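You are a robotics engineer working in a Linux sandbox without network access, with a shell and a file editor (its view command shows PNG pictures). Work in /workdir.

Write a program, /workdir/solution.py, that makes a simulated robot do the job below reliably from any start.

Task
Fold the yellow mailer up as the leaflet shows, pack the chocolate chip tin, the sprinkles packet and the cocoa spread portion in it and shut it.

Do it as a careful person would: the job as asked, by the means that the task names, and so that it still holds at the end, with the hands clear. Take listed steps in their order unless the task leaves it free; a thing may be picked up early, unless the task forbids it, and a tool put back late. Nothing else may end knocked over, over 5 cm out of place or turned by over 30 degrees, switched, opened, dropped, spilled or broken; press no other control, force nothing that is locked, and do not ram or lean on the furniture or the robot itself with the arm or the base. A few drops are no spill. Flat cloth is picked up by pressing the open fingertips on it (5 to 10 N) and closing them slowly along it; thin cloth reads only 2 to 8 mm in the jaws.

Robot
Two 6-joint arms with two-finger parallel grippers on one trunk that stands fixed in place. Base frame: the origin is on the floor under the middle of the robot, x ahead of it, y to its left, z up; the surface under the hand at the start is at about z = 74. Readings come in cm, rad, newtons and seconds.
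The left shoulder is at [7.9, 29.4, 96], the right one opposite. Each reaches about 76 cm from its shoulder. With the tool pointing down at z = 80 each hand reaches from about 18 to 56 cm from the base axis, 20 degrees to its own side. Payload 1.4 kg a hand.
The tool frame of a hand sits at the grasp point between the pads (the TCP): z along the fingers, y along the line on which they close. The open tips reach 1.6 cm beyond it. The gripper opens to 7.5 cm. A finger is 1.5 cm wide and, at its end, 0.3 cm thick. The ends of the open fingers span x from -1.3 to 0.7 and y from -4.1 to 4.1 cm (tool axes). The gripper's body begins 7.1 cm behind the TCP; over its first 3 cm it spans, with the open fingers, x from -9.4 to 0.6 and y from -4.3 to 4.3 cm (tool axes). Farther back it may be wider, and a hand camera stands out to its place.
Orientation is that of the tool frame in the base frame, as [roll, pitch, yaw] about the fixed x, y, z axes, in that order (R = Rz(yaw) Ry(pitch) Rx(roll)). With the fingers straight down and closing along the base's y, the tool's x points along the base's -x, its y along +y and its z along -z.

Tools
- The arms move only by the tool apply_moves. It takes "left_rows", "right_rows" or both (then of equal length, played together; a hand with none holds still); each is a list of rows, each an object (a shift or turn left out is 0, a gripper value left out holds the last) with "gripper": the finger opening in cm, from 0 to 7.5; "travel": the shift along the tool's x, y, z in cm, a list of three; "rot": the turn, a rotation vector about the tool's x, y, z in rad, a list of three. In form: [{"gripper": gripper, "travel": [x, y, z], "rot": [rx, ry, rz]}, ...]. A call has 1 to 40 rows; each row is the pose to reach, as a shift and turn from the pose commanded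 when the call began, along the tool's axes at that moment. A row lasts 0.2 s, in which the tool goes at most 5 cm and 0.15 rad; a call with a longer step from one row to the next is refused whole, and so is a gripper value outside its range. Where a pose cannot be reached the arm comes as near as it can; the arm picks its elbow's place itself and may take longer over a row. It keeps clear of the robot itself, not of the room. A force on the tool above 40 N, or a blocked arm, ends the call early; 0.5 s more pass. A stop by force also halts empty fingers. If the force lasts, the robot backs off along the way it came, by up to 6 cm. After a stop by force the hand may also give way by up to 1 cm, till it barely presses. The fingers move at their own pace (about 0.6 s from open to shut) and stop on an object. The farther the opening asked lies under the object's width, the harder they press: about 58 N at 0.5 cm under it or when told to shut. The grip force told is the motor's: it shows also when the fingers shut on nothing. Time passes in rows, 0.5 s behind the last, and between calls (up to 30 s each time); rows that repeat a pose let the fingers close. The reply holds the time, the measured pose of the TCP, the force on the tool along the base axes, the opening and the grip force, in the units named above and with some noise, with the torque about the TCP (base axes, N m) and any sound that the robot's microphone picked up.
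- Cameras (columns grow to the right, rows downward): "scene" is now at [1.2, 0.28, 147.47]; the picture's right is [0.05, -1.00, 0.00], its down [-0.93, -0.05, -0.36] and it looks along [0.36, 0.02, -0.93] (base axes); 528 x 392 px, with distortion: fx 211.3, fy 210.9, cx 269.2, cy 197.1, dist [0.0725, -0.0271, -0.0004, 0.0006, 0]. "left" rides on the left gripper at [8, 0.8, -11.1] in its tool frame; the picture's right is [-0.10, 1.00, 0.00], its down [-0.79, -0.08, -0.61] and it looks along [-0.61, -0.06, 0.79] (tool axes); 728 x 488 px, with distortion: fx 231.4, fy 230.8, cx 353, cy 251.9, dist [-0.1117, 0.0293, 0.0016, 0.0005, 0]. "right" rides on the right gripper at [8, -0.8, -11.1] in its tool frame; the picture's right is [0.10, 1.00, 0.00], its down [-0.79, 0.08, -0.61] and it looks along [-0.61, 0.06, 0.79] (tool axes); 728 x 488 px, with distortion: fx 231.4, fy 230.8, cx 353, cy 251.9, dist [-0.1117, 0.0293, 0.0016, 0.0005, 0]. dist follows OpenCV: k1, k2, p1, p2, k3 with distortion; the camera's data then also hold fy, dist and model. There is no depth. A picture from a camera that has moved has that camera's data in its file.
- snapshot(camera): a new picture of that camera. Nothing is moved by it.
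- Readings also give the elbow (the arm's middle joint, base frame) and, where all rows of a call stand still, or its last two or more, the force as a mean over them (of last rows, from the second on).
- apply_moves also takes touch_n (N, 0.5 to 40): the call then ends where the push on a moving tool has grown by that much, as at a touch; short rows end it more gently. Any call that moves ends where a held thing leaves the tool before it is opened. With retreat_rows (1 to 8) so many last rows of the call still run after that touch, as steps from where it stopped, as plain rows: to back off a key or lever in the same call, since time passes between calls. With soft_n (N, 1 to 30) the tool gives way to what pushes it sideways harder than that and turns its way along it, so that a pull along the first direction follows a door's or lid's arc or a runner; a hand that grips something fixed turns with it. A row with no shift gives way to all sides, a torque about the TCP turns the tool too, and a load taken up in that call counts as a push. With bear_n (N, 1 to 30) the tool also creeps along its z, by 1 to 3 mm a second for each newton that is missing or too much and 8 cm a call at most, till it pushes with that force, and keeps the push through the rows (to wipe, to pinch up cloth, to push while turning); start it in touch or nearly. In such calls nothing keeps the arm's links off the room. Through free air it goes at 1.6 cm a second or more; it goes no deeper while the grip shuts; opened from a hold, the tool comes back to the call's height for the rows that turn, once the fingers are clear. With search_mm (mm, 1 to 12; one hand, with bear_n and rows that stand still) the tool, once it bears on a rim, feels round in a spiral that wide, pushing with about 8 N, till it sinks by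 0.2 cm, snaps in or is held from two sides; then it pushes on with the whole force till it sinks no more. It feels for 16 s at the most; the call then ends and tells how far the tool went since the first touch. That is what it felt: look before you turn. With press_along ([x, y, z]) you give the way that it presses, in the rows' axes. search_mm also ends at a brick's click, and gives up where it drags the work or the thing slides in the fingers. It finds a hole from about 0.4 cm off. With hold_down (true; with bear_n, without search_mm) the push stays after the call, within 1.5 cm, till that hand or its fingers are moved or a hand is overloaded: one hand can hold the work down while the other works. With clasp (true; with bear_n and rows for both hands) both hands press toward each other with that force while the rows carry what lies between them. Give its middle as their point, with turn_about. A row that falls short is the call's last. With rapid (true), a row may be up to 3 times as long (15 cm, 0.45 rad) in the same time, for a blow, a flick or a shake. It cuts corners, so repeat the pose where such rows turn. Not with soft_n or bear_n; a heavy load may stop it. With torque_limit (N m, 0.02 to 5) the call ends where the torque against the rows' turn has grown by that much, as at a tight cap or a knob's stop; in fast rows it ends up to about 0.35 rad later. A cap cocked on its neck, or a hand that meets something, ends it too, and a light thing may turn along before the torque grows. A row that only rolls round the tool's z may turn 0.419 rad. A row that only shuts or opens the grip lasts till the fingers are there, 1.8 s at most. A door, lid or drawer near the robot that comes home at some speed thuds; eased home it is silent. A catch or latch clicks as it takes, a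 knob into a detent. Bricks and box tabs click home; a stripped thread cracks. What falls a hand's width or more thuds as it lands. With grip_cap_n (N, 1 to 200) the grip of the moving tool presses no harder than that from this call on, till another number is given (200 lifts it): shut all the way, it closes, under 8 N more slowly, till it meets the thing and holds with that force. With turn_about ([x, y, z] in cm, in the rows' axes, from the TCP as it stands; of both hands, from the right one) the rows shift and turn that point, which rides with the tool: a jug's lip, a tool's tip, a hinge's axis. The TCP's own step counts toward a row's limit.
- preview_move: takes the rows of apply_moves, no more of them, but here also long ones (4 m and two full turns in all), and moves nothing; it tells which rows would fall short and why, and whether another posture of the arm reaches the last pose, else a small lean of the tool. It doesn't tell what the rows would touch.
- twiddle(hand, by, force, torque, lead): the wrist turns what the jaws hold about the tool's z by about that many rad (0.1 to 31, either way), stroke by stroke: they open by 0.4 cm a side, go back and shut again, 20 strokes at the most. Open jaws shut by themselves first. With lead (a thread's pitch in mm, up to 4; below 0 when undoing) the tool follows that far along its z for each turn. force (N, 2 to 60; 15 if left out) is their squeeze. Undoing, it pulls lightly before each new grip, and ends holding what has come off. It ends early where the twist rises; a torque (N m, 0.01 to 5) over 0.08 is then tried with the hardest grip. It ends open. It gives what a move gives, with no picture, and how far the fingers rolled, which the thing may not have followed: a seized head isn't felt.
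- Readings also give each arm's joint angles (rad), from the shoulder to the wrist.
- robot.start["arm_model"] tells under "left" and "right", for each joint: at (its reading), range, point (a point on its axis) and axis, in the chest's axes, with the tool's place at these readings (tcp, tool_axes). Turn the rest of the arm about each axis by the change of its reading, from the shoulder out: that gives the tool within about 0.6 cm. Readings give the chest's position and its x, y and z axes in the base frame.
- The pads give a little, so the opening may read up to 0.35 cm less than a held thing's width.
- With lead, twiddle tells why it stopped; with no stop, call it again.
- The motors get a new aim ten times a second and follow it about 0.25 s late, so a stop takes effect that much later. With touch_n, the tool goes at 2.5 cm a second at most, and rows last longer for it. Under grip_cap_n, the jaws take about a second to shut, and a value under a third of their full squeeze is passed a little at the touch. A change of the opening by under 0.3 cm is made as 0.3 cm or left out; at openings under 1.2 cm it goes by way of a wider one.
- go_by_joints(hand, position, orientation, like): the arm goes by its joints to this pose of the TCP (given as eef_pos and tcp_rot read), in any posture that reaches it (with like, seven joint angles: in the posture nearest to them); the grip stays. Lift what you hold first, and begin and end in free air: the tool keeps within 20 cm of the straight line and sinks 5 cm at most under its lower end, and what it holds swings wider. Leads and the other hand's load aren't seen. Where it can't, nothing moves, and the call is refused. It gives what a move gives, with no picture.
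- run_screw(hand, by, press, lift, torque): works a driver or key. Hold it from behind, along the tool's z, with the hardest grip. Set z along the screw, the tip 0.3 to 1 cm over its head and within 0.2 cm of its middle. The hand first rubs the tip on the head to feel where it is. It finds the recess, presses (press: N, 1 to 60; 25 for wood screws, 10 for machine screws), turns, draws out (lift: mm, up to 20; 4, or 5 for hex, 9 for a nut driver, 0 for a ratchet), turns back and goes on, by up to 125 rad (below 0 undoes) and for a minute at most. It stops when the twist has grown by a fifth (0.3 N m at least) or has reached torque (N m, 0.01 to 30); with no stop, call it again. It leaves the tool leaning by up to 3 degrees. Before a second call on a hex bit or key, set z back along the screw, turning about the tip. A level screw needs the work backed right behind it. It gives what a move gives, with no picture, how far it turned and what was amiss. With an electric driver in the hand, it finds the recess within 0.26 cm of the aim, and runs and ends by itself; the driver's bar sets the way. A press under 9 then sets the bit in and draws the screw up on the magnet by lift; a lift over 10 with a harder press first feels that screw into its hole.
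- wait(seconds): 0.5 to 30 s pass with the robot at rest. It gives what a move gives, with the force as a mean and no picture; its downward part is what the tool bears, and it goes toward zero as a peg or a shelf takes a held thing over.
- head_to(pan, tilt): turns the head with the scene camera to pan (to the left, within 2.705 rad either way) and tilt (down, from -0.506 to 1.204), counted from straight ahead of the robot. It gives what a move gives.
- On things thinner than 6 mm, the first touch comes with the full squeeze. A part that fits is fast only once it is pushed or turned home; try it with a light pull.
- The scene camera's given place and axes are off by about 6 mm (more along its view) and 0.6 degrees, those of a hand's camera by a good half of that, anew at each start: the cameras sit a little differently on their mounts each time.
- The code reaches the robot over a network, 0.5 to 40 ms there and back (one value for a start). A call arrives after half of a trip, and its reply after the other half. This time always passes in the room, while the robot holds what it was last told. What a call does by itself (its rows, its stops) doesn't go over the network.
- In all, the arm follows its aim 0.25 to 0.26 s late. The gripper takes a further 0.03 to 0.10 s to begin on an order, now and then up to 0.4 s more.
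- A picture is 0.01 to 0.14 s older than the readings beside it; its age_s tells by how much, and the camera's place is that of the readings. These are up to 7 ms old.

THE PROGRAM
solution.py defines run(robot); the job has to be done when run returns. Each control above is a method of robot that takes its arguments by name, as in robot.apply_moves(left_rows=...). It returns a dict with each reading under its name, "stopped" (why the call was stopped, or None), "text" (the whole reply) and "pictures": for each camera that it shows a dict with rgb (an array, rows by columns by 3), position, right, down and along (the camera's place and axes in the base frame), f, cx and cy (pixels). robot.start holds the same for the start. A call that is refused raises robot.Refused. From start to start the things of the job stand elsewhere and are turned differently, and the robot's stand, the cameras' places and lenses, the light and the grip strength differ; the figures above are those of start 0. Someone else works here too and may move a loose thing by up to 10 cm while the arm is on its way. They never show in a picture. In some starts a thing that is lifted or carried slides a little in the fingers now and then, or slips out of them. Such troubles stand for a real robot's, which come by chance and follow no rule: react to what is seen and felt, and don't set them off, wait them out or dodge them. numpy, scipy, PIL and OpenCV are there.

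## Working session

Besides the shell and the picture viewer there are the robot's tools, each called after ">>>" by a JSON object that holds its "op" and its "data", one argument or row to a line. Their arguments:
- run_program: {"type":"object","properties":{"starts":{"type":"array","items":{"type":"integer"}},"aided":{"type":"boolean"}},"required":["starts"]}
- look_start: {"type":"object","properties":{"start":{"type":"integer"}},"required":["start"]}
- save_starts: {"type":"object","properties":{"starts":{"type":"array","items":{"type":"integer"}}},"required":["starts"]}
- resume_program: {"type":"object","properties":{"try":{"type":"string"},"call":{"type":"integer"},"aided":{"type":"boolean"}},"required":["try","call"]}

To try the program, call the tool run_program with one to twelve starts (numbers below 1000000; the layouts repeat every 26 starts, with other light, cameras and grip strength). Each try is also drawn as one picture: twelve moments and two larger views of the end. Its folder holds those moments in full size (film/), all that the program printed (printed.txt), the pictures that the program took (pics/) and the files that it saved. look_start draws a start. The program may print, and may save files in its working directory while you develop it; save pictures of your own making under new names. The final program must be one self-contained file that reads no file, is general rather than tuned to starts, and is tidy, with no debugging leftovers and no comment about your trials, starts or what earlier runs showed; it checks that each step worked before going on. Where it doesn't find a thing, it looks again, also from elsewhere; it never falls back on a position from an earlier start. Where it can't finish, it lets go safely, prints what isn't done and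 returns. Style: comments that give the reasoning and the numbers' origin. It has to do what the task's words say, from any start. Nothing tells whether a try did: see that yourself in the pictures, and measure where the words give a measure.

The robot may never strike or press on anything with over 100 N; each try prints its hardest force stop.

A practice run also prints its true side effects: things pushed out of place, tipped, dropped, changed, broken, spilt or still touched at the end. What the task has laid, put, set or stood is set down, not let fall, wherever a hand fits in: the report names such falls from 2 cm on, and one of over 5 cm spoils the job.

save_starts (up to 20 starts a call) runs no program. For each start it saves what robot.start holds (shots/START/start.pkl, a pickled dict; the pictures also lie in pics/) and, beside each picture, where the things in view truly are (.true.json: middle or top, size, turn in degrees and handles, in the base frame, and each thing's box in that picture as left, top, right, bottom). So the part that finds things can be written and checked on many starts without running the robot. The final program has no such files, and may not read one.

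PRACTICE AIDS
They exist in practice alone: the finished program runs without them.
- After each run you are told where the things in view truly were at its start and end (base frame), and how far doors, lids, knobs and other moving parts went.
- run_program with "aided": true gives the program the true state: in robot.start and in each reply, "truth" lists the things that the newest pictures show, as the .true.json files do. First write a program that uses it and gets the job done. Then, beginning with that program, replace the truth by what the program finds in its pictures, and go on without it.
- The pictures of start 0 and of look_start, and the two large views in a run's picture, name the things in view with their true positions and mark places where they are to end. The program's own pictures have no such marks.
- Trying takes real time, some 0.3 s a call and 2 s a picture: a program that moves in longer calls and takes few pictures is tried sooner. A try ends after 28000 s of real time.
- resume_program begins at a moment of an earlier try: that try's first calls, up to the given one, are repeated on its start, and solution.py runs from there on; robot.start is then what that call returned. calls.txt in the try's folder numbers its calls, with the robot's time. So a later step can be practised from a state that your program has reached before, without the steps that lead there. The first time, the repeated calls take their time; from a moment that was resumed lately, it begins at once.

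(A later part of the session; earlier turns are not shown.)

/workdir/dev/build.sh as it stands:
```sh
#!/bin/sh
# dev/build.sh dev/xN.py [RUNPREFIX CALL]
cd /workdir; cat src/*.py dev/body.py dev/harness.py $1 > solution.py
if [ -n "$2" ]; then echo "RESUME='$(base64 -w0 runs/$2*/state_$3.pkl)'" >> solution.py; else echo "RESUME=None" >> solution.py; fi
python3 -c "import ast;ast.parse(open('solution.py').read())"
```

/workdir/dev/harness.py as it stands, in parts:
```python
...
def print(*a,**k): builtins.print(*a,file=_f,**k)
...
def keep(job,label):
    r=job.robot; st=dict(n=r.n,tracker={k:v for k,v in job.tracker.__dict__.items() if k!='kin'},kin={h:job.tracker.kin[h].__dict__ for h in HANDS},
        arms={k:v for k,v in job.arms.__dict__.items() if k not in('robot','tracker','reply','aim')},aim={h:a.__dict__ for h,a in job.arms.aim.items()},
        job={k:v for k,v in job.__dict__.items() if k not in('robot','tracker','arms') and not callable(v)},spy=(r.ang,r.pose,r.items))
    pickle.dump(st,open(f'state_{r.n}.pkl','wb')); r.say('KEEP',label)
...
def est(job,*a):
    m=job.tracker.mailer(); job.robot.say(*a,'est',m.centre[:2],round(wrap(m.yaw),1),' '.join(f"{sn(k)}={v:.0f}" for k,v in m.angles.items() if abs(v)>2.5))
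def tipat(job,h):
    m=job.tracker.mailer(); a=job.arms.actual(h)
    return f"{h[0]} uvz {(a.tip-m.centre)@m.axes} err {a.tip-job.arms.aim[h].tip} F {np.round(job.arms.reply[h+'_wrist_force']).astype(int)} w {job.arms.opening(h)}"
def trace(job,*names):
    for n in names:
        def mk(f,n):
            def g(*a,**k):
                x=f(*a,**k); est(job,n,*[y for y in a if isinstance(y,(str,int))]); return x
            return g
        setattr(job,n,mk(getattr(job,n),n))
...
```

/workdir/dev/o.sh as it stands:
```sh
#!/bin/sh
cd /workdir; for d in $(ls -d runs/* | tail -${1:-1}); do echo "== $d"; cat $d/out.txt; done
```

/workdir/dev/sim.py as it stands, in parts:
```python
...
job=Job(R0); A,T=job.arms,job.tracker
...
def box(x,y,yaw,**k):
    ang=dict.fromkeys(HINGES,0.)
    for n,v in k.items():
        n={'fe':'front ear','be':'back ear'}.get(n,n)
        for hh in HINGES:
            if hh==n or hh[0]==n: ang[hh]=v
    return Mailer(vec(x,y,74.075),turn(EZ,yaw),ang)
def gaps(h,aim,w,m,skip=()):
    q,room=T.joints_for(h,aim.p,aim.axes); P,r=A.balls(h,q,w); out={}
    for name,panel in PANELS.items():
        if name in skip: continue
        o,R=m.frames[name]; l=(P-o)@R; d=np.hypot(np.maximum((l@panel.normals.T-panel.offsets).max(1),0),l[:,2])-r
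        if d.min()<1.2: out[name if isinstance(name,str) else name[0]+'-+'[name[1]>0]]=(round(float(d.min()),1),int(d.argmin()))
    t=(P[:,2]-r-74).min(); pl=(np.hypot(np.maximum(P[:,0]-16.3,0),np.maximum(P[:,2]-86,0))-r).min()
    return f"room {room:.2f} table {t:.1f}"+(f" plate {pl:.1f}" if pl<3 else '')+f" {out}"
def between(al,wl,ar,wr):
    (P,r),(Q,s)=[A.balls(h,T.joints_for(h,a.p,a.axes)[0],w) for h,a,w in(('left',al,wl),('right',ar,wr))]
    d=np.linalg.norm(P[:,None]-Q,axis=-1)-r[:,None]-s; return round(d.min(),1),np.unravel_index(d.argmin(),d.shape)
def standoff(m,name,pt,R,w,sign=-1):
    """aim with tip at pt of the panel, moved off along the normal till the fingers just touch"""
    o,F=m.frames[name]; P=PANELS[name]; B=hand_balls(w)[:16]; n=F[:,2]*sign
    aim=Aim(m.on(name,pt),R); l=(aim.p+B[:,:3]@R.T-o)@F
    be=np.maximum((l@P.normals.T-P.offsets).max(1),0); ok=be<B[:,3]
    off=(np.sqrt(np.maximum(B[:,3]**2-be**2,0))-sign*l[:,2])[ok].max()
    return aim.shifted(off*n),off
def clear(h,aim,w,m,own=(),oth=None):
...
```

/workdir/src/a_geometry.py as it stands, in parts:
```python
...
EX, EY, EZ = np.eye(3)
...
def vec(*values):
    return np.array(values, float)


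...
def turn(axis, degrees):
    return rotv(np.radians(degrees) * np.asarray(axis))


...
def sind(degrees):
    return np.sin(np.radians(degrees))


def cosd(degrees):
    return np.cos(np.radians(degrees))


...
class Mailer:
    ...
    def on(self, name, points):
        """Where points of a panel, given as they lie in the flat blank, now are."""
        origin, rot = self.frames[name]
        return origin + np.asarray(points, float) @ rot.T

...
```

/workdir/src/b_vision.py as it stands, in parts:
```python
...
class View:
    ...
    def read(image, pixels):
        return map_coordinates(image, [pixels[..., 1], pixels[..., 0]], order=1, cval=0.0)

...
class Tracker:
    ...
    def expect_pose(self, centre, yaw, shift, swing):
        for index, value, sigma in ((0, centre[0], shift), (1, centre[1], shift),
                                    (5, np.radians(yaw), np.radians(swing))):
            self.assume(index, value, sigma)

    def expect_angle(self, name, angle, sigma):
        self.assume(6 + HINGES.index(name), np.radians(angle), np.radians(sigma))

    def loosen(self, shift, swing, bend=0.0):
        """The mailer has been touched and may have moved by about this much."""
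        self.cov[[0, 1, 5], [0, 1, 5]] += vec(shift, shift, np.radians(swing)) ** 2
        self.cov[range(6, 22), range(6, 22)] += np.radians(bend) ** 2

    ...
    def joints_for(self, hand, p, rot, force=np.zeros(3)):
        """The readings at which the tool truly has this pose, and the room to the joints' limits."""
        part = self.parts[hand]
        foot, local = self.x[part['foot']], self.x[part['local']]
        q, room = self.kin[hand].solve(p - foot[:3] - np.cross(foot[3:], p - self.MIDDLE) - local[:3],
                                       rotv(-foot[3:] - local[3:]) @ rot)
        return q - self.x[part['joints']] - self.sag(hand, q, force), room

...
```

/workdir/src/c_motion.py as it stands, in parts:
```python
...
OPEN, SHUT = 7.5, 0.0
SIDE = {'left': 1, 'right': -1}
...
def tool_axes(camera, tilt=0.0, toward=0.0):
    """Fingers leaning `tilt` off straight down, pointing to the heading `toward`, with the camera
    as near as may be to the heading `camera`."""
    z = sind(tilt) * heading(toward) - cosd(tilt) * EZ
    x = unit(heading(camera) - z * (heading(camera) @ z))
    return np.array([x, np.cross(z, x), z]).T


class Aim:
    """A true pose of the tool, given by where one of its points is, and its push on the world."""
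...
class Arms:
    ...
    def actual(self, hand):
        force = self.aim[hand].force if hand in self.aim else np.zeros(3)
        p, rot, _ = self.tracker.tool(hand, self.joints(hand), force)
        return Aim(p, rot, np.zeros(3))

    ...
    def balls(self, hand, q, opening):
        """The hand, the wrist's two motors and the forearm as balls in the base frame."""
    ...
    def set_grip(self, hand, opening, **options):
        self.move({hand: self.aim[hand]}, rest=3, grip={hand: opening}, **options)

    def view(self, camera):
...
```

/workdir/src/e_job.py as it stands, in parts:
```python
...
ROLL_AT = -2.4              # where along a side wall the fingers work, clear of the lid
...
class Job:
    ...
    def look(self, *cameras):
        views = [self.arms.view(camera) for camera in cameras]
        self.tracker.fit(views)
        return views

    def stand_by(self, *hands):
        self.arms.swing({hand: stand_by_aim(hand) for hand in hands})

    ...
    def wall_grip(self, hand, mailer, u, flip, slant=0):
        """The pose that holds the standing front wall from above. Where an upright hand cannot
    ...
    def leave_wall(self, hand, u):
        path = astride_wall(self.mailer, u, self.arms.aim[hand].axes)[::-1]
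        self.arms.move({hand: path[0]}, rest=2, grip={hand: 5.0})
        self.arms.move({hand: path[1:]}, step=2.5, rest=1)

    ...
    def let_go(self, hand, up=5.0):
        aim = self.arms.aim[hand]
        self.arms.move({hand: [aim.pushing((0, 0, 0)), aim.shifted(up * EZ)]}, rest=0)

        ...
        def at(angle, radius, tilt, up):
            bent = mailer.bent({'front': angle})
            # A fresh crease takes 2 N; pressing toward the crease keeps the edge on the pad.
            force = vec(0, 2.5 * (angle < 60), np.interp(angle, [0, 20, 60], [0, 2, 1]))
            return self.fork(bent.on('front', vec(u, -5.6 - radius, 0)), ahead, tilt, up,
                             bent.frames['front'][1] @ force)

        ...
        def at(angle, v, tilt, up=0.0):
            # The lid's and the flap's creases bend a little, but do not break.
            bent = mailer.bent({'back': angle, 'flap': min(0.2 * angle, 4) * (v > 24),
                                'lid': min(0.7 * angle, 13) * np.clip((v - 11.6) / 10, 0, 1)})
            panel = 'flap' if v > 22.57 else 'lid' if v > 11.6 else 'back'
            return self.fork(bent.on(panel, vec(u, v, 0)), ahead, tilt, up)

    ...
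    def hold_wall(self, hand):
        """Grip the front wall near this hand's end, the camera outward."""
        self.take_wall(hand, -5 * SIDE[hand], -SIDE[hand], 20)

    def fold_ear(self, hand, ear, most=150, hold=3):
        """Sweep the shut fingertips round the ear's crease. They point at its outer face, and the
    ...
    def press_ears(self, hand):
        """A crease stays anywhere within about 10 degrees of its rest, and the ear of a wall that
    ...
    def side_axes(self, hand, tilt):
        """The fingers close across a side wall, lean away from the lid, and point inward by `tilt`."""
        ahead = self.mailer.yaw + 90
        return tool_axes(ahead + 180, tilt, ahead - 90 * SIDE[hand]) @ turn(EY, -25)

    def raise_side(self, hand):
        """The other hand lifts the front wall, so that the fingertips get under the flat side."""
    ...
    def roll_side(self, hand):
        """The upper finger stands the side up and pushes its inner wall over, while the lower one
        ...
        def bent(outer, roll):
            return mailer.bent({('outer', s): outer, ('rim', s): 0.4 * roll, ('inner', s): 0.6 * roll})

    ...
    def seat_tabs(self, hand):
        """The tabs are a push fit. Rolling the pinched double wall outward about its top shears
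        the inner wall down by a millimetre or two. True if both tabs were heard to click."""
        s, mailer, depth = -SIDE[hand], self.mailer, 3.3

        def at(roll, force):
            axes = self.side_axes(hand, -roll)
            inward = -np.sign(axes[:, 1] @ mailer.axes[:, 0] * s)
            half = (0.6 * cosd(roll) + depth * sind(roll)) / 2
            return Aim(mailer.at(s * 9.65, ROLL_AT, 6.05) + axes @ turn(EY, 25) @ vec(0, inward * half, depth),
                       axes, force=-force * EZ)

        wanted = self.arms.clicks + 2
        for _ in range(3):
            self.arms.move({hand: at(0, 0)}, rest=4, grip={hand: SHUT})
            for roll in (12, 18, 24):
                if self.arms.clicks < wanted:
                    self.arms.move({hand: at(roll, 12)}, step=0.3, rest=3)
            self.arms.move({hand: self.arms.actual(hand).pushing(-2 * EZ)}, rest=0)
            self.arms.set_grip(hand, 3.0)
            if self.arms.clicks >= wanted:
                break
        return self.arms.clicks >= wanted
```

```bash
cd /workdir && sh dev/o.sh | cut -c1-260
```

```text
== runs/054_start6
#167 t391 hold_wall left est [42.26  2.34] -92.8 front=87 back=91 fe+=69 be+=67 fe-=90 be-=90 o-=90 t-=90 i-=90 | ([42.2, 2.5, 74.1], -93.0, 0) fe+=66 fe-=90 front=90 o-=90 t-=84 i-=95 be-=90? be+=63 back=91
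   moved 169 ['_run_code', 'fold_ear', 'move'] ([42.5, 3.8, 74.1], -91.0, 0)
#171 t404 fold_ear right front ear 162 est [42.26  2.34] -92.8 front=87 back=91 fe+=82 be+=67 fe-=90 be-=90 o-=90 t-=90 i-=90 | ([42.4, 3.6, 74.1], -91.0, 0) fe+=90 fe-=90 front=91 o-=90 t-=84 i-=95 be-=90? be+=63 back=89 w+=3?
#176 t418 fold_ear right back ear 162 est [42.62  3.19] -91.3 front=87 back=91 fe+=82 be+=82 fe-=90 be-=90 o-=90 t-=90 i-=90 | ([42.4, 3.3, 74.1], -92.0, 0) fe+=90 fe-=90 front=91 o-=90 t-=84 i-=95 be-=90 be+=93 back=89? w+=3
#177 t418 est [42.58  3.04] -91.6 front=87 back=91 fe+=82 be+=82 fe-=90 be-=90 o-=90 t-=90 i-=90 | ([42.4, 3.3, 74.1], -92.0, 0) fe+=90 fe-=90 front=91 o-=90 t-=84 i-=95 be-=90 be+=93 back=89? w+=3
#177 t418 KEEP refolded | ([42.4, 3.3, 74.1], -92.0, 0) fe+=90 fe-=90 front=91 o-=90 t-=84 i-=95 be-=90 be+=93 back=89? w+=3
   moved 179 ['_run_code', 'raise_side', 'move'] ([42.7, 2.7, 78.4], -93.0, 1)
#181 t426 raise_side right est [42.58  3.04] -91.6 front=87 back=91 fe+=82 be+=82 fe-=90 be-=90 o-=90 t-=90 i-=90 | ([42.5, 2.8, 74.4], -93.0, 1) fe+=90 fe-=90 i+=6 t+=7 front=91 o+=13 o-=90 t-=84 i-=95 be-=90 be+=93 back=89 w+=3?
#182 t426 est [42.31  2.49] -92.7 front=88 back=91 fe+=82 be+=81 fe-=90 be-=90 o-=89 t-=90 i-=90 | ([42.5, 2.8, 74.4], -93.0, 1) fe+=90 fe-=90? i+=6 t+=7 front=91 o+=13 o-=90 t-=84 i-=95 be-=90 be+=93 back=89 w+=3?
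#183 t436 roll_side right est [42.31  2.49] -92.7 front=88 back=91 fe+=82 be+=81 o+=90 t+=75 i+=100 fe-=90 be-=90 o-=89 t-=90 i-=90 | ([42.2, 3.0, 74.1], -93.0, 0) fe+=90 fe-=90? i+=56 t+=101 front=90 o+=90 o-=90 t-=84 i-=95 be-=90 be+=91 back=89 w+=3
#184 t436 KEEP rolled | ([42.2, 3.0, 74.1], -93.0, 0) fe+=90 fe-=90? i+=56 t+=101 front=90 o+=90 o-=90 t-=84 i-=95 be-=90 be+=91 back=89 w+=3
#186 t438 leave_wall left -5 est [42.31  2.49] -92.7 front=88 back=91 fe+=82 be+=81 o+=90 t+=75 i+=100 fe-=90 be-=90 o-=89 t-=90 i-=90 | ([42.2, 3.1, 74.1], -93.0, 0) fe+=90 fe-=90? i+=60 t+=101 front=90 o+=90 o-=90 t-=84 i-=95 be-=90 be+=91 back=89 w+=3
   moved 189 ['_run_code', 'seat_tabs', 'move'] ([43.0, 5.0, 74.1], -93.0, 0)
   moved 190 ['_run_code', 'seat_tabs', 'move'] ([43.3, 6.0, 74.1], -93.0, 0)
   moved 191 ['_run_code', 'seat_tabs', 'move'] ([43.8, 7.0, 74.1], -94.0, 0)
   moved 192 ['_run_code', 'seat_tabs', 'move'] ([44.2, 8.4, 74.5], -94.0, 2)
   moved 193 ['seat_tabs', 'set_grip', 'move'] ([44.0, 7.4, 74.1], -93.0, 0)
   moved 194 ['_run_code', 'seat_tabs', 'move'] ([43.1, 4.3, 74.7], -93.0, 3)
   ! 197 None ['heard: click, click']
   moved 198 ['_run_code', 'seat_tabs', 'move'] ([43.5, 5.4, 74.3], -93.0, 1)
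#199 t465 seat_tabs right est [42.31  2.49] -92.7 front=88 back=91 fe+=82 be+=81 o+=90 t+=75 i+=100 fe-=90 be-=90 o-=89 t-=90 i-=90 | ([43.5, 5.7, 74.1], -93.0, 0) fe+=90 fe-=90? i+=95 t+=86 front=89 o+=90 o-=90? t-=84 i-=95 be-=90? be+=90 back=89 w+=3
True
   moved 201 ['_run_code', 'let_go', 'move'] ([43.1, 5.0, 74.1], -94.0, 0)
#203 t472 est [43.26  4.76] -94.1 front=88 back=91 fe+=90 be+=90 o+=90 t+=90 i+=90 fe-=90 be-=90 o-=89 t-=90 i-=90 | ([43.1, 5.0, 74.1], -94.0, 0) fe+=90 fe-=90? i+=95? t+=86 front=89 o+=90 o-=90 t-=84 i-=95 be-=90? be+=90? back=89? w+=3
#203 t472 KEEP sides | ([43.1, 5.0, 74.1], -94.0, 0) fe+=90 fe-=90? i+=95? t+=86 front=89 o+=90 o-=90 t-=84 i-=95 be-=90? be+=90? back=89? w+=3
#205 t482 press_rim left 0 20 est [43.26  4.76] -94.1 front=88 back=91 fe+=90 be+=90 o+=90 t+=90 i+=90 fe-=90 be-=90 o-=89 t-=90 i-=90 | ([43.1, 5.0, 74.5], -94.0, 2) fe+=90 fe-=90? i+=95 t+=86 front=89 o+=90? o-=90 t-=97 i-=83 be-=90? be+=90? back=89 w+=3?
l uvz [-8.59 -0.81  5.47] err [-1.1   0.15 -0.81] F [ 0 -1 21] w 0.0
#207 t484 est [43.22  5.08] -93.6 front=88 back=91 fe+=90 be+=90 o+=90 t+=90 i+=90 fe-=90 be-=90 o-=89 t-=90 i-=90 | ([43.1, 5.1, 74.1], -94.0, 0) fe+=90? fe-=90? i+=95 t+=86 front=89 o+=90? o-=90 t-=97 i-=83 be-=90? be+=90? back=89 w+=3
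   moved 210 ['_run_code', 'press_rim', 'move'] ([43.0, 4.5, 74.1], -93.0, 0)
#210 t498 press_rim right 0 20 est [43.22  5.08] -93.6 front=88 back=91 fe+=90 be+=90 o+=90 t+=90 i+=90 fe-=90 be-=90 o-=89 t-=90 i-=90 | ([43.0, 4.5, 74.1], -93.0, 0) fe+=90 fe-=90? i+=84 t+=96 front=89 o+=90 o-=90? t-=97 i-=83? be-=90? be+=90 back=89 w+=3
r uvz [ 9.04 -0.41  5.29] err [-0.74 -0.48 -0.98] F [-3 -2 24] w 0.0
#212 t501 est [43.26  4.65] -93.9 front=88 back=91 fe+=90 be+=90 o+=90 t+=90 i+=90 fe-=90 be-=90 o-=89 t-=90 i-=90 | ([43.0, 4.5, 74.1], -93.0, 0) fe+=90 fe-=90? i+=84 t+=97 front=89 o+=90 o-=90? t-=97 i-=83? be-=90? be+=90 back=89 w+=3
#214 t506 KEEP pressed | ([43.0, 4.5, 74.1], -93.0, 0) fe+=90? fe-=90 i+=84? t+=97 front=89 o+=90? o-=90 t-=97 i-=83 be-=90 be+=90? back=89? w+=3
#214 t506 end | ([43.0, 4.5, 74.1], -93.0, 0) fe+=90? fe-=90 i+=84? t+=97 front=89 o+=90? o-=90 t-=97 i-=83 be-=90 be+=90? back=89? w+=3
```

```bash
cd /workdir
cat > dev/t19.py <<'E'
exec(open('dev/sim.py').read())
for y in (-3,0,3):
  m=box(42.5,y,-92,front=90,back=90,fe=90,be=90,outer=90,rim=90,inner=90)
  T.expect_pose(m.centre,m.yaw,1,1)
  for u,sl in((-5,20),(-6.3,20),(-5,30),(-5,40),(-5.5,35)):
    H=job.wall_grip('left',m,u,-1,sl)
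    out=[]
    for roll in(0,12,18,24):
        R=job.side_axes('right',-roll); a=Aim(m.at(9.65,ROLL_AT,6.05)+R@turn(EY,25)@vec(0,0,3.3),R)
        out.append(float(between(H,0,a,1)[0]))
    print(y,u,sl,out,gaps('left',H,0,m,skip=('front',)))
E
python3 dev/t19.py
```

```text
-3 -5 20 [3.0, -0.7, -2.3, -3.2] room 1.03 table 2.7 {}
-3 -6.3 20 [4.4, 0.7, -0.9, -2.1] room 1.04 table 2.7 {'rim-': (1.1, 6), 'inner-': (1.1, 6)}
-3 -5 30 [6.2, 3.0, 1.3, -0.1] room 1.11 table 2.6 {}
-3 -5 40 [8.3, 5.9, 4.1, 2.3] room 0.95 table 2.6 {'front ear-': (0.9, 11), 'outer-': (0.9, 10), 'rim-': (0.7, 10), 'inner-': (0.7, 10)}
-3 -5.5 35 [7.8, 5.3, 3.6, 2.0] room 1.02 table 2.6 {'front ear-': (1.1, 7), 'outer-': (1.2, 10), 'rim-': (0.8, 6), 'inner-': (0.8, 6)}
0 -5 20 [2.9, -0.7, -2.2, -3.0] room 1.05 table 2.7 {}
0 -6.3 20 [4.4, 0.8, -0.8, -1.9] room 1.06 table 2.7 {'rim-': (1.1, 6), 'inner-': (1.1, 6)}
0 -5 30 [6.2, 3.0, 1.3, 0.0] room 1.08 table 2.6 {}
0 -5 40 [8.3, 5.5, 3.7, 1.8] room 0.92 table 2.6 {'front ear-': (0.9, 11), 'outer-': (0.9, 10), 'rim-': (0.7, 10), 'inner-': (0.7, 10)}
0 -5.5 35 [7.8, 5.2, 3.4, 1.6] room 1.00 table 2.6 {'front ear-': (1.1, 7), 'outer-': (1.2, 10), 'rim-': (0.8, 6), 'inner-': (0.8, 6)}
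3 -5 20 [3.0, -0.6, -2.0, 1.6] room 1.05 table 2.7 {}
3 -6.3 20 [4.5, 0.9, -0.6, 2.7] room 1.02 table 2.7 {'rim-': (1.1, 6), 'inner-': (1.1, 6)}
3 -5 30 [6.2, 3.1, 1.5, 3.1] room 1.00 table 2.6 {}
3 -5 40 [8.3, 5.1, 3.3, 4.9] room 0.89 table 2.6 {'front ear-': (0.9, 11), 'outer-': (0.9, 10), 'rim-': (0.7, 10), 'inner-': (0.7, 10)}
3 -5.5 35 [7.8, 4.8, 3.0, 4.4] room 0.96 table 2.6 {'front ear-': (1.1, 7), 'outer-': (1.2, 10), 'rim-': (0.8, 6), 'inner-': (0.8, 6)}
```

```bash
cd /workdir && sed -i 's/self.take_wall(hand, -5 \* SIDE\[hand\], -SIDE\[hand\], 20)/self.take_wall(hand, -5 * SIDE[hand], -SIDE[hand], 36)/' src/e_job.py && python3 - <<'E'
s=open('src/e_job.py').read()
s=s.replace("self.arms.move({hand: at(0, 0)}, rest=4, grip={hand: SHUT})\n            for roll in (12, 18, 24):","self.arms.move({hand: at(7, 0)}, rest=0)\n            self.arms.set_grip(hand, SHUT)\n            for roll in (16, 22):")
open('src/e_job.py','w').write(s)
E
cat > dev/x15.py <<'E'
def latched(T,s):
    for n in('outer','rim','inner'): T.expect_angle((n,s),90,.5)
    for n in('front ear','back ear'): T.expect_angle((n,s),90,.5)
def verbose(job,hand):
    A,r=job.arms,job.robot; s=-SIDE[hand]; mv=A.move
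    def move(*a,**k):
        mv(*a,**k); print(' ',r.n,tipat(job,hand),'g',A.reply[hand+'_grasp_force'],'t',r.ang['rim',s],'phi',round(r.ang['rim',s]+r.ang['inner',s],1),'o',r.ang['outer',s],'front',r.ang['front'],r.pose,'tilt',round(np.degrees(np.arcsin(A.actual(hand).axes[2,1])),1))
    A.move=move
def trial(job):
    A,T,r=job.arms,job.tracker,job.robot
    trace(job,'hold_wall','leave_wall','raise_side','roll_side','seat_tabs','fold_ear','press_rim')
    for ear in('front ear','back ear'): T.expect_angle((ear,1),66,8)
    job.hold_wall('left')
    for ear in('front ear','back ear'): job.fold_ear('right',ear,158); T.loosen(.3,1); job.look('right')
    est(job); keep(job,'refolded')
    job.raise_side('right'); T.loosen(.3,1); job.look('left'); est(job); job.roll_side('right'); A.view('right'); keep(job,'rolled')
    if r.ang['outer',1]<80: return
    verbose(job,'right')
    print(job.seat_tabs('right')); del A.move; A.view('right'); job.let_go('right',7); latched(T,1)
    job.stand_by('right'); job.leave_wall('left',-5); job.stand_by('left'); T.loosen(.5,3); job.look('scene'); est(job); keep(job,'sides')
E
sh dev/build.sh dev/x15.py 053_start6 163
```

```text
(no output)
```

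>>> {"op": "resume_program", "data": {
  "try": "runs/053_start6",
  "call": 163,
  "aided": true
}}

```text
start 6: the program ran to its end; ended at 460 s after 33 calls; force stops 0; side effects: none; picture: runs/055_start6/film.png
truly, at the start (base frame, cm): yellow mailer middle [46.2, 19.1, 74.1], turned -93.0 degrees; chocolate chip tin middle [41.1, -17.7, 75.1], turned -37.0 degrees; yellow mailer inside top [46.6, 19.1, 74.2], turned -93.0 degrees; sprinkles packet middle [53.4, -8.6, 75.0], turned 103.0 degrees; cocoa spread portion middle [54.7, 49.7, 74.9], turned 1.0 degrees; yellow mailer right front ear middle [37.1, 7.8, 74.1], turned to -0.0 degrees (shut 90.0, open 0.0); yellow mailer left front ear middle [38.5, 31.4, 74.1], turned to -0.0 degrees (shut 90.0, open 0.0); yellow mailer right inner wall middle [45.1, 0.1, 74.1], turned to 0.0 degrees (shut 90.0, open 0.0); yellow mailer right wall top middle [45.3, 3.3, 74.1], turned to 0.0 degrees (shut 90.0, open 0.0); yellow mailer front wall middle [37.7, 19.6, 74.1], turned to 0.0 degrees (shut 90.0, open 0.0); yellow mailer right outer wall middle [45.5, 6.5, 74.1], turned to -0.0 degrees (shut 90.0, open 0.0); yellow mailer left outer wall middle [47.0, 31.7, 74.1], turned to -0.0 degrees (shut 90.0, open 0.0); yellow mailer left wall top middle [47.1, 34.9, 74.1], turned to 0.0 degrees (shut 90.0, open 0.0); yellow mailer left inner wall middle [47.3, 38.1, 74.1], turned to 0.0 degrees (shut 90.0, open 0.0); yellow mailer left back ear middle [55.3, 30.4, 74.1], turned to 0.0 degrees (shut 90.0, open 0.0); yellow mailer right back ear middle [54.0, 6.8, 74.1], turned to 0.0 degrees (shut 90.0, open 0.0)
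truly, at the end (base frame, cm): yellow mailer middle [42.6, 2.9, 74.1], turned -92.0 degrees; chocolate chip tin middle [38.0, -24.7, 75.1], turned -66.0 degrees; yellow mailer inside top [43.0, 2.9, 74.2], turned -92.0 degrees; sprinkles packet middle [48.1, -27.7, 75.0], turned -169.0 degrees; cocoa spread portion middle [54.7, 49.7, 74.9], turned 1.0 degrees; yellow mailer left lid wing middle [48.8, 13.6, 85.7], turned to 0.9 degrees (shut 90.0, open 0.0); yellow mailer left wall top middle [43.0, 12.3, 80.1], turned to 84.4 degrees (shut 90.0, open 0.0); yellow mailer left outer wall middle [43.0, 12.5, 77.1], turned to 89.6 degrees (shut 90.0, open 0.0); yellow mailer left inner wall middle [43.0, 12.0, 77.2], turned to 94.9 degrees (shut 90.0, open 0.0); yellow mailer right lid wing middle [47.8, -8.3, 85.7], turned to 3.7 degrees (shut 90.0, open 0.0); yellow mailer left back ear middle [46.1, 12.1, 77.0], turned to 89.5 degrees (shut 90.0, open 0.0); yellow mailer right wall top middle [42.2, -6.5, 80.1], turned to 93.5 degrees (shut 90.0, open 0.0); yellow mailer right front ear middle [39.1, -6.3, 77.0], turned to 89.5 degrees (shut 90.0, open 0.0); yellow mailer right outer wall middle [42.2, -6.7, 77.1], turned to 89.6 degrees (shut 90.0, open 0.0); yellow mailer right inner wall middle [42.2, -6.2, 77.1], turned to 86.9 degrees (shut 90.0, open 0.0); yellow mailer tuck flap middle [48.5, 2.7, 93.8], turned to 1.1 degrees (shut 90.0, open 0.0)
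truly, parts that move: yellow mailer right front ear turns from 90 (shut) to 0 (open) degrees: -0 at the start, -0 to 153.4 on the way, 89.5 at the end; yellow mailer left front ear turns from 90 (shut) to 0 (open) degrees: -0 at the start, -0 to 89.5 on the way, 89.5 at the end; yellow mailer right inner wall turns from 90 (shut) to 0 (open) degrees: 0 at the start, 0 to 98.5 on the way, 86.9 at the end; yellow mailer right wall top turns from 90 (shut) to 0 (open) degrees: 0 at the start, 0 to 102.9 on the way, 93.5 at the end; yellow mailer front wall turns from 90 (shut) to 0 (open) degrees: 0 at the start, 0 to 91.3 on the way, 89.6 at the end; yellow mailer right outer wall turns from 90 (shut) to 0 (open) degrees: -0 at the start, -0 to 90.4 on the way, 89.6 at the end; yellow mailer left outer wall turns from 90 (shut) to 0 (open) degrees: -0 at the start, -0 to 89.6 on the way, 89.6 at the end; yellow mailer left wall top turns from 90 (shut) to 0 (open) degrees: 0 at the start, 0 to 84.4 on the way, 84.4 at the end
```

```bash
cd /workdir && sh dev/o.sh | sed 's/ est .* | / | /' | cut -c1-200
```

```text
== runs/055_start6
#167 t392 hold_wall left | ([42.1, 2.5, 74.1], -93.0, 0) fe+=66 fe-=90 front=90 o-=90 t-=84 i-=95 be-=90? be+=63 back=91
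   moved 169 ['_run_code', 'fold_ear', 'move'] ([42.4, 3.5, 74.1], -91.0, 0)
#171 t405 fold_ear right front ear 158 | ([42.2, 3.2, 74.1], -92.0, 0) fe+=90 fe-=90 front=91 o-=90 t-=84 i-=95 be-=90? be+=63 back=88 w+=4?
#176 t418 fold_ear right back ear 158 | ([42.3, 3.2, 74.1], -92.0, 0) fe+=90? fe-=90 front=91 o-=90 t-=84 i-=95 be-=90 be+=88 back=88? w+=4
#177 t418 | ([42.3, 3.2, 74.1], -92.0, 0) fe+=90 fe-=90 front=91 o-=90 t-=84 i-=95 be-=90 be+=88 back=88? w+=4
#177 t418 KEEP refolded | ([42.3, 3.2, 74.1], -92.0, 0) fe+=90 fe-=90 front=91 o-=90 t-=84 i-=95 be-=90 be+=88 back=88? w+=4
   moved 179 ['_run_code', 'raise_side', 'move'] ([42.6, 2.7, 78.4], -93.0, 0)
#181 t427 raise_side right | ([42.4, 2.8, 74.4], -92.0, 1) fe+=90 fe-=90 i+=6 t+=7 front=91 o+=12 o-=90 t-=84 i-=95 be-=90 be+=88 back=88 w+=4?
#182 t427 | ([42.4, 2.8, 74.4], -92.0, 1) fe+=90 fe-=90? i+=6 t+=7 front=91 o+=12 o-=90 t-=84 i-=95 be-=90 be+=88 back=88 w+=4?
#183 t436 roll_side right | ([42.2, 2.9, 74.2], -93.0, 0) fe+=90 fe-=90? i+=55 t+=103 front=90 o+=90 o-=90 t-=84 i-=95 be-=90 be+=90 back=88 w+=4
#184 t436 KEEP rolled | ([42.2, 2.9, 74.2], -93.0, 0) fe+=90 fe-=90? i+=55 t+=103 front=90 o+=90 o-=90 t-=84 i-=95 be-=90 be+=90 back=88 w+=4
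  185 r uvz [ 9.21 -2.31  2.71] err [ 0.1   0.35 -0.01] F [ 0 -1  1] w 1.68 g 0.1 t 82.5 phi 179.2 o 89.6 front 89.6 ([42.5, 2.9, 74.1], -93.0, 0) tilt -6.1
  186 r uvz [ 8.8  -2.19  2.76] err [0.23 0.75 0.04] F [ 0 -4  4] w 0.69 g 57.0 t 82.0 phi 180.5 o 90.4 front 89.6 ([42.5, 2.9, 74.2], -92.0, 1) tilt -5.1
   moved 187 ['seat_tabs', 'move', 'move'] ([42.8, 3.3, 74.1], -92.0, 0)
   ! 187 None ['heard: click, click']
  187 r uvz [ 8.62 -1.97  2.68] err [0.47 1.21 0.01] F [-4 -8 12] w 1.06 g 56.9 t 95.1 phi 180.4 o 90.4 front 89.6 ([42.8, 3.3, 74.1], -92.0, 0) tilt -11.3
  188 r uvz [ 8.51 -1.75  3.06] err [0.22 0.1  0.38] F [ 0 -5  2] w 0.92 g 56.9 t 93.9 phi 180.5 o 90.4 front 89.6 ([42.9, 3.3, 74.3], -92.0, 1) tilt -9.5
  189 r uvz [ 8.31 -1.87  3.11] err [0.11 0.31 0.43] F [ 0 -1  0] w 3.0 g 0.0 t 93.5 phi 180.4 o 89.6 front 89.6 ([42.9, 3.3, 74.3], -92.0, 1) tilt -9.6
#189 t444 seat_tabs right | ([42.9, 3.3, 74.3], -92.0, 1) fe+=90 fe-=90? i+=87 t+=94 front=90 o+=90 o-=90 t-=84 i-=95 be-=90 be+=90 back=89 w+=4
True
#194 t454 leave_wall left -5 | ([42.6, 2.9, 74.1], -92.0, 0) fe+=90 fe-=90? i+=87 t+=94 front=90 o+=90 o-=90 t-=84 i-=95 be-=90? be+=90? back=89 w+=4?
#196 t460 | ([42.6, 2.9, 74.1], -92.0, 0) fe+=90 fe-=90? i+=87 t+=94 front=90? o+=90 o-=90 t-=84 i-=95 be-=90? be+=90 back=89? w+=4
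#196 t460 KEEP sides | ([42.6, 2.9, 74.1], -92.0, 0) fe+=90 fe-=90? i+=87 t+=94 front=90? o+=90 o-=90 t-=84 i-=95 be-=90? be+=90 back=89? w+=4
#196 t460 end | ([42.6, 2.9, 74.1], -92.0, 0) fe+=90 fe-=90? i+=87 t+=94 front=90? o+=90 o-=90 t-=84 i-=95 be-=90? be+=90 back=89? w+=4
```

```bash
cd /workdir
cat > dev/t20.py <<'E'
exec(open('dev/sim.py').read())
hand='right'; s=1
for x in (42.5,45.5):
 for wing in (0,85):
  for sig in (30,45,60,75):
   for flip in (1,-1):
    out=[]
    for f in (0,30,60,90,110,130,150):
        m=box(x,2,-90,front=90,back=90,fe=90,be=90,outer=90,rim=90,inner=90,wing=wing,flap=f)
        U,V,N=m.frames['flap'][1].T
        z=-sind(sig)*s*U-cosd(sig)*V; y=flip*N; R=np.array([np.cross(y,z),y,z]).T
        aim=Aim(m.on('flap',vec(s*5,25.3,0)),R)
        H=job.wall_grip('left',m,-5,-1,36); q=T.joints_for('left',H.p,H.axes)[0]
        room,b=clear(hand,aim,0,m,own=('flap',),oth=A.balls('left',q,0))
        out.append(f"{room:.2f}/{b[0]:.1f}{str(b[1] if isinstance(b[1],str) else b[1][0])[:2]}")
    if float(out[3].split('/')[0])>0 and float(out[0].split('/')[0])>-.2: print(x,wing,sig,flip,' '.join(out))
E
python3 dev/t20.py
```

```text
42.5 0 60 -1 0.09/1.3li 0.16/1.3li 0.31/0.8wi 0.03/0.1wi -0.33/-0.3wi -0.59/-0.6wi -0.79/-0.9wi
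42.5 0 75 -1 -0.16/-0.1wi 0.03/-0.8wi 0.25/-0.7wi 0.17/-0.4wi -0.08/-0.6wi -0.31/-1.1wi -0.50/-1.4wi
42.5 85 60 -1 0.09/1.3li 0.16/1.3li 0.31/1.1wi 0.03/0.1wi -0.33/-1.1wi -0.59/-1.2wi -0.79/-1.2wi
42.5 85 75 -1 -0.16/0.1li 0.03/0.1li 0.25/0.1li 0.17/-0.2wi -0.08/-1.0wi -0.31/-1.0wi -0.50/-1.0wi
45.5 0 60 -1 0.11/1.3li 0.18/1.3li 0.32/0.8wi 0.12/0.1wi -0.23/-0.3wi -0.50/-0.6wi -0.69/-0.9wi
45.5 0 75 1 0.31/2.2wi 0.42/2.2wi 0.50/2.3li 0.02/2.3li -0.27/2.1li -0.46/0.5ri -0.56/-1.1wi
45.5 0 75 -1 -0.12/-0.1wi 0.05/-0.8wi 0.26/-0.7wi 0.26/-0.4wi 0.01/-0.6wi -0.22/-1.1wi -0.41/-1.4wi
45.5 85 60 -1 0.11/1.3li 0.18/1.3li 0.32/1.1wi 0.12/0.1wi -0.23/-1.1wi -0.50/-1.2wi -0.69/-1.2wi
45.5 85 75 1 0.31/2.3li 0.42/2.3li 0.50/2.3li 0.02/0.3wi -0.27/-0.8wi -0.46/-0.9wi -0.56/-1.0wi
45.5 85 75 -1 -0.12/0.1li 0.05/0.1li 0.26/0.1li 0.26/-0.2wi 0.01/-1.0wi -0.22/-1.0wi -0.41/-1.0wi
```

```bash
cd /workdir && cat > dev/t20.py <<'E'
exec(open('dev/sim.py').read())
hand='right'; s=1
print(np.degrees(T.kin[hand].limits).round().T)
for x,y0 in ((45.5,0),(45.5,-8)):
  for sig in (0,30,60,85):
   for flip in (1,-1):
    out=[]
    for lid,f in ((0,0),(25,0),(45,0),(30,45),(10,80),(0,110)):
        m=box(x,y0,-90,front=90,back=90,fe=90,be=90,outer=90,rim=90,inner=90,wing=0,flap=f,lid=lid)
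        U,V,N=m.frames['flap'][1].T
        z=-sind(sig)*s*U-cosd(sig)*V; y=flip*N; R=np.array([np.cross(y,z),y,z]).T
        aim=Aim(m.on('flap',vec(s*5,25.3,0)),R)
        q,room=T.joints_for(hand,aim.p,aim.axes)
        out.append(f"{room:+.2f} "+','.join(f'{a:.0f}' for a in np.degrees(q[3:])))
    print(x,y0,sig,flip,' | '.join(out))
E
python3 dev/t20.py
```

```text
[[-148.  -88.    2.  -88.    2. -118.]
 [ 173.  118.  175.   88.  178.  118.]]
45.5 0 0 1 -1.44 101,90,-57 | +0.64 51,107,-50 | +0.94 17,124,-47 | +0.60 -44,144,-69 | +0.08 -84,143,-90 | -0.56 -120,135,-112
45.5 0 0 -1 -0.47 102,90,114 | -0.04 43,103,120 | -0.08 6,118,123 | +0.22 -59,135,105 | -0.14 -97,133,90 | -0.73 -131,126,75
45.5 0 30 1 -0.01 81,63,-63 | +1.00 24,77,-61 | +0.67 -14,92,-62 | +0.30 -71,104,-79 | -0.15 -97,101,-90 | -0.61 -123,96,-102
45.5 0 30 -1 +0.19 67,61,107 | +0.16 18,69,109 | +0.18 -22,79,108 | +0.20 -77,86,97 | -0.17 -98,84,90 | -0.59 -122,81,83
45.5 0 60 1 +0.54 46,33,-63 | +0.68 0,41,-64 | +0.51 -38,49,-68 | +0.10 -83,55,-82 | -0.16 -98,53,-90 | -0.49 -117,50,-99
45.5 0 60 -1 +0.19 40,31,107 | +0.20 -4,35,107 | +0.25 -41,39,104 | +0.22 -76,42,95 | +0.05 -86,41,90 | -0.26 -103,40,85
45.5 0 85 1 +0.15 -18,10,-29 | +0.21 -44,14,-44 | +0.26 -70,17,-57 | +0.05 -86,18,-79 | +0.02 -87,17,-90 | -0.11 -95,16,-104
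45.5 0 85 -1 -0.53 -29,9,149 | -0.26 -50,12,133 | -0.04 -68,14,120 | +0.21 -74,14,100 | +0.20 -72,13,90 | +0.19 -77,13,78
45.5 -8 0 1 -0.56 102,90,-65 | +0.77 44,104,-58 | +0.81 8,119,-56 | +0.47 -58,136,-74 | -0.12 -95,134,-90 | -0.72 -129,127,-106
45.5 -8 0 -1 -0.06 92,90,105 | +0.15 38,99,110 | +0.12 0,110,111 | +0.22 -71,122,100 | -0.32 -107,119,90 | -0.86 -138,114,81
45.5 -8 30 1 +0.17 78,61,-73 | +0.83 26,70,-70 | +0.50 -13,81,-71 | +0.17 -79,90,-82 | -0.33 -107,88,-90 | -0.78 -133,83,-98
45.5 -8 30 -1 +0.29 71,60,96 | +0.37 23,63,97 | +0.37 -18,66,97 | +0.16 -80,69,93 | -0.25 -103,68,90 | -0.70 -128,67,87
45.5 -8 60 1 +0.42 64,30,-81 | +0.54 16,33,-80 | +0.47 -25,36,-81 | +0.11 -82,38,-87 | -0.23 -102,37,-90 | -0.64 -125,36,-94
45.5 -8 60 -1 +0.47 61,30,87 | +0.48 16,29,87 | +0.47 -23,28,87 | +0.31 -70,28,89 | +0.03 -87,28,90 | -0.39 -110,29,91
45.5 -8 85 1 +0.05 74,5,-101 | +0.05 31,4,-104 | +0.04 -7,4,-105 | +0.03 -65,4,-96 | -0.00 -89,4,-90 | -0.52 -118,4,-84
45.5 -8 85 -1 +0.06 72,5,68 | +0.04 37,4,64 | +0.03 5,3,63 | +0.02 -47,3,78 | +0.02 -72,3,90 | -0.27 -103,3,103
```

```bash
cd /workdir && cat > dev/t21.py <<'E'
exec(open('dev/sim.py').read())
hand='right'; s=1
def nm(b): return f"{b[0]:.1f}{(b[1] if isinstance(b[1],str) else b[1][0])[:3]}"
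for x,y in ((42.5,2),(45.5,2),(45.5,-2)):
  base=dict(front=90,back=90,fe=90,be=90,outer=90,rim=90,inner=90)
  H=job.wall_grip('left',box(x,y,-90,**base),-5,-1,36); oth=A.balls('left',T.joints_for('left',H.p,H.axes)[0],0)
  print('wing',x,y)
  for cams,tilts,tows in (([125,112,108],[45,50,50],[85,75,60]),([110,105,100],[55,55,55],[90,75,55]),([-90,-100,-115],[55,55,55],[90,80,65])):
    out=[]
    for w in (0,30,60,90,120,145):
        m=box(x,y,-90,**base).bent({('wing',1):w,'lid':10*(w<70)})
        c,t,to=(np.interp(w,[0,60,150],v) for v in(cams,tilts,tows)); R=tool_axes(c,t,to)
        aim,off=standoff(m,('wing',1),vec(12.3,15.5,0),R,0)
        room,b=clear(hand,aim,0,m,own=(('wing',1),),oth=oth); out.append(f"{room:.2f}/{off:.1f}/{nm(b)}")
    print('  ',cams,' '.join(out))
  print('pinch')
  for sig,u in ((30,2),(40,3),(50,4),(60,4)):
    out=[]
    for lid,f in ((0,0),(8,0),(8,30),(5,60),(3,75),(0,85)):
        m=box(x,y,-90,wing=82,flap=f,lid=lid,**base)
        U,V,N=m.frames['flap'][1].T
        z=-sind(sig)*s*U-cosd(sig)*V; R=np.array([np.cross(N,z),N,z]).T
        aim=Aim(m.on('flap',vec(s*u,25.3,0)),R)
        room,b=clear(hand,aim,0,m,own=('flap',),oth=oth); out.append(f"{room:.2f}/{nm(b)}")
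    print('  ',sig,u,' '.join(out))
  print('push')
  for tow,u in ((20,2),(30,2)):
    out=[]
    for f,tilt in ((45,25),(70,35),(90,45),(120,55),(150,60),(170,60)):
        m=box(x,y,-90,wing=82,flap=f,**base); R=tool_axes(tow-90,tilt,tow) if 0 else tool_axes(tow+90,tilt,tow)
        aim,off=standoff(m,'flap',vec(u,26.4,0),R,0)
        room,b=clear(hand,aim,0,m,own=('flap',),oth=oth); out.append(f"{room:.2f}/{off:.1f}/{nm(b)}")
    print('  ',tow,u,' '.join(out))
E
python3 dev/t21.py
```

```text
wing 42.5 2
   [125, 112, 108] 0.77/0.7/3.3lid 0.75/0.4/3.2lid 0.75/0.3/3.1lid 0.67/0.3/2.9lid 0.57/0.3/2.3lid 0.52/0.3/1.4lid
   [110, 105, 100] 0.58/0.7/3.4lid 0.60/0.4/3.3lid 0.67/0.3/3.2lid 0.55/0.2/3.0lid 0.45/0.2/2.4lid 0.39/0.3/1.7lid
   [-90, -100, -115] 0.60/1.1/3.5lid 0.63/0.5/3.3lid 0.69/0.3/2.9lid 0.77/0.2/2.5lid 0.87/0.2/1.5fla 0.94/0.3/0.3fla
pinch
   30 2 0.16/2.6lid 0.60/2.6lid 1.04/2.6lid 0.70/2.5arm 0.37/0.1arm 0.12/-0.8arm
   40 3 0.50/2.5lid 0.79/2.5lid 0.97/2.5lid 0.59/2.5lid 0.27/2.5lid 0.04/2.3arm
   50 4 0.70/2.5lid 0.81/2.5lid 0.87/2.5lid 0.53/2.5lid 0.19/2.5lid -0.01/1.7win
   60 4 0.58/2.4lid 0.63/2.4lid 0.82/2.4lid 0.52/2.4lid 0.16/2.1win -0.01/1.1win
push
   20 2 0.26/0.5/3.7lid 0.26/0.4/3.6arm 0.27/0.3/3.6lid 0.30/0.2/2.5win 0.33/0.1/0.2win 0.35/0.2/-0.7win
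   30 2 0.45/0.5/3.7lid 0.44/0.4/3.6lid 0.44/0.3/3.6lid 0.45/0.2/2.1win 0.47/0.1/-0.1win 0.48/0.2/-0.6win
wing 45.5 2
   [125, 112, 108] 0.77/0.7/3.3lid 0.75/0.4/3.2lid 0.75/0.3/3.1lid 0.68/0.3/2.9lid 0.59/0.3/2.3lid 0.53/0.3/1.4lid
   [110, 105, 100] 0.58/0.7/3.4lid 0.60/0.4/3.3lid 0.66/0.3/3.2lid 0.57/0.2/3.0lid 0.47/0.2/2.4lid 0.41/0.3/1.7lid
   [-90, -100, -115] 0.59/1.1/3.5lid 0.62/0.5/3.3lid 0.68/0.3/2.9lid 0.76/0.2/2.5lid 0.85/0.2/1.5fla 0.92/0.3/0.3fla
pinch
   30 2 -0.40/2.2lid 0.50/2.6lid 1.01/2.6lid 0.79/2.5arm 0.41/0.1arm 0.18/-0.8arm
   40 3 0.21/2.5lid 0.70/2.5lid 0.96/2.5lid 0.69/2.5lid 0.32/2.5lid 0.11/2.3arm
   50 4 0.58/2.5lid 0.80/2.5lid 0.92/2.5lid 0.64/2.5lid 0.26/2.5lid 0.07/1.7win
   60 4 0.57/2.4lid 0.62/2.4lid 0.79/2.4lid 0.58/2.4lid 0.24/2.1win 0.07/1.1win
push
   20 2 0.30/0.5/3.7lid 0.29/0.4/3.4arm 0.30/0.3/3.6lid 0.33/0.2/2.5win 0.36/0.1/0.2win 0.37/0.2/-0.7win
   30 2 0.49/0.5/3.7lid 0.48/0.4/3.6lid 0.47/0.3/3.6lid 0.48/0.2/2.1win 0.49/0.1/-0.1win 0.50/0.2/-0.6win
wing 45.5 -2
   [125, 112, 108] 0.69/0.7/3.3lid 0.72/0.4/3.2lid 0.71/0.3/3.1lid 0.76/0.3/2.9lid 0.70/0.3/2.3lid 0.63/0.3/1.4lid
   [110, 105, 100] 0.58/0.7/3.4lid 0.58/0.4/3.3lid 0.62/0.3/3.2lid 0.69/0.2/3.0lid 0.57/0.2/2.4lid 0.50/0.3/1.7lid
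   [-90, -100, -115] 0.58/1.1/3.5lid 0.60/0.5/3.3lid 0.64/0.3/2.9lid 0.70/0.2/2.5lid 0.79/0.2/1.5fla 0.86/0.3/0.3fla
pinch
   30 2 -0.08/2.6lid 0.53/2.6lid 0.95/2.6lid 0.67/2.5arm 0.34/0.1arm 0.10/-0.8arm
   40 3 0.35/2.5lid 0.68/2.5lid 0.89/2.5lid 0.59/2.5lid 0.27/2.5lid 0.04/2.3arm
   50 4 0.52/2.5lid 0.75/2.5lid 0.85/2.5lid 0.56/2.5lid 0.22/2.5lid 0.01/1.7win
   60 4 0.53/2.4lid 0.57/2.4lid 0.71/2.4lid 0.59/2.4lid 0.21/2.1win 0.03/1.1win
push
   20 2 0.37/0.5/3.7lid 0.37/0.4/3.6lid 0.37/0.3/3.6lid 0.39/0.2/2.5win 0.41/0.1/0.2win 0.42/0.2/-0.7win
   30 2 0.56/0.5/3.7lid 0.55/0.4/3.6lid 0.54/0.3/3.6lid 0.54/0.2/2.1win 0.54/0.1/-0.1win 0.55/0.2/-0.6win
```

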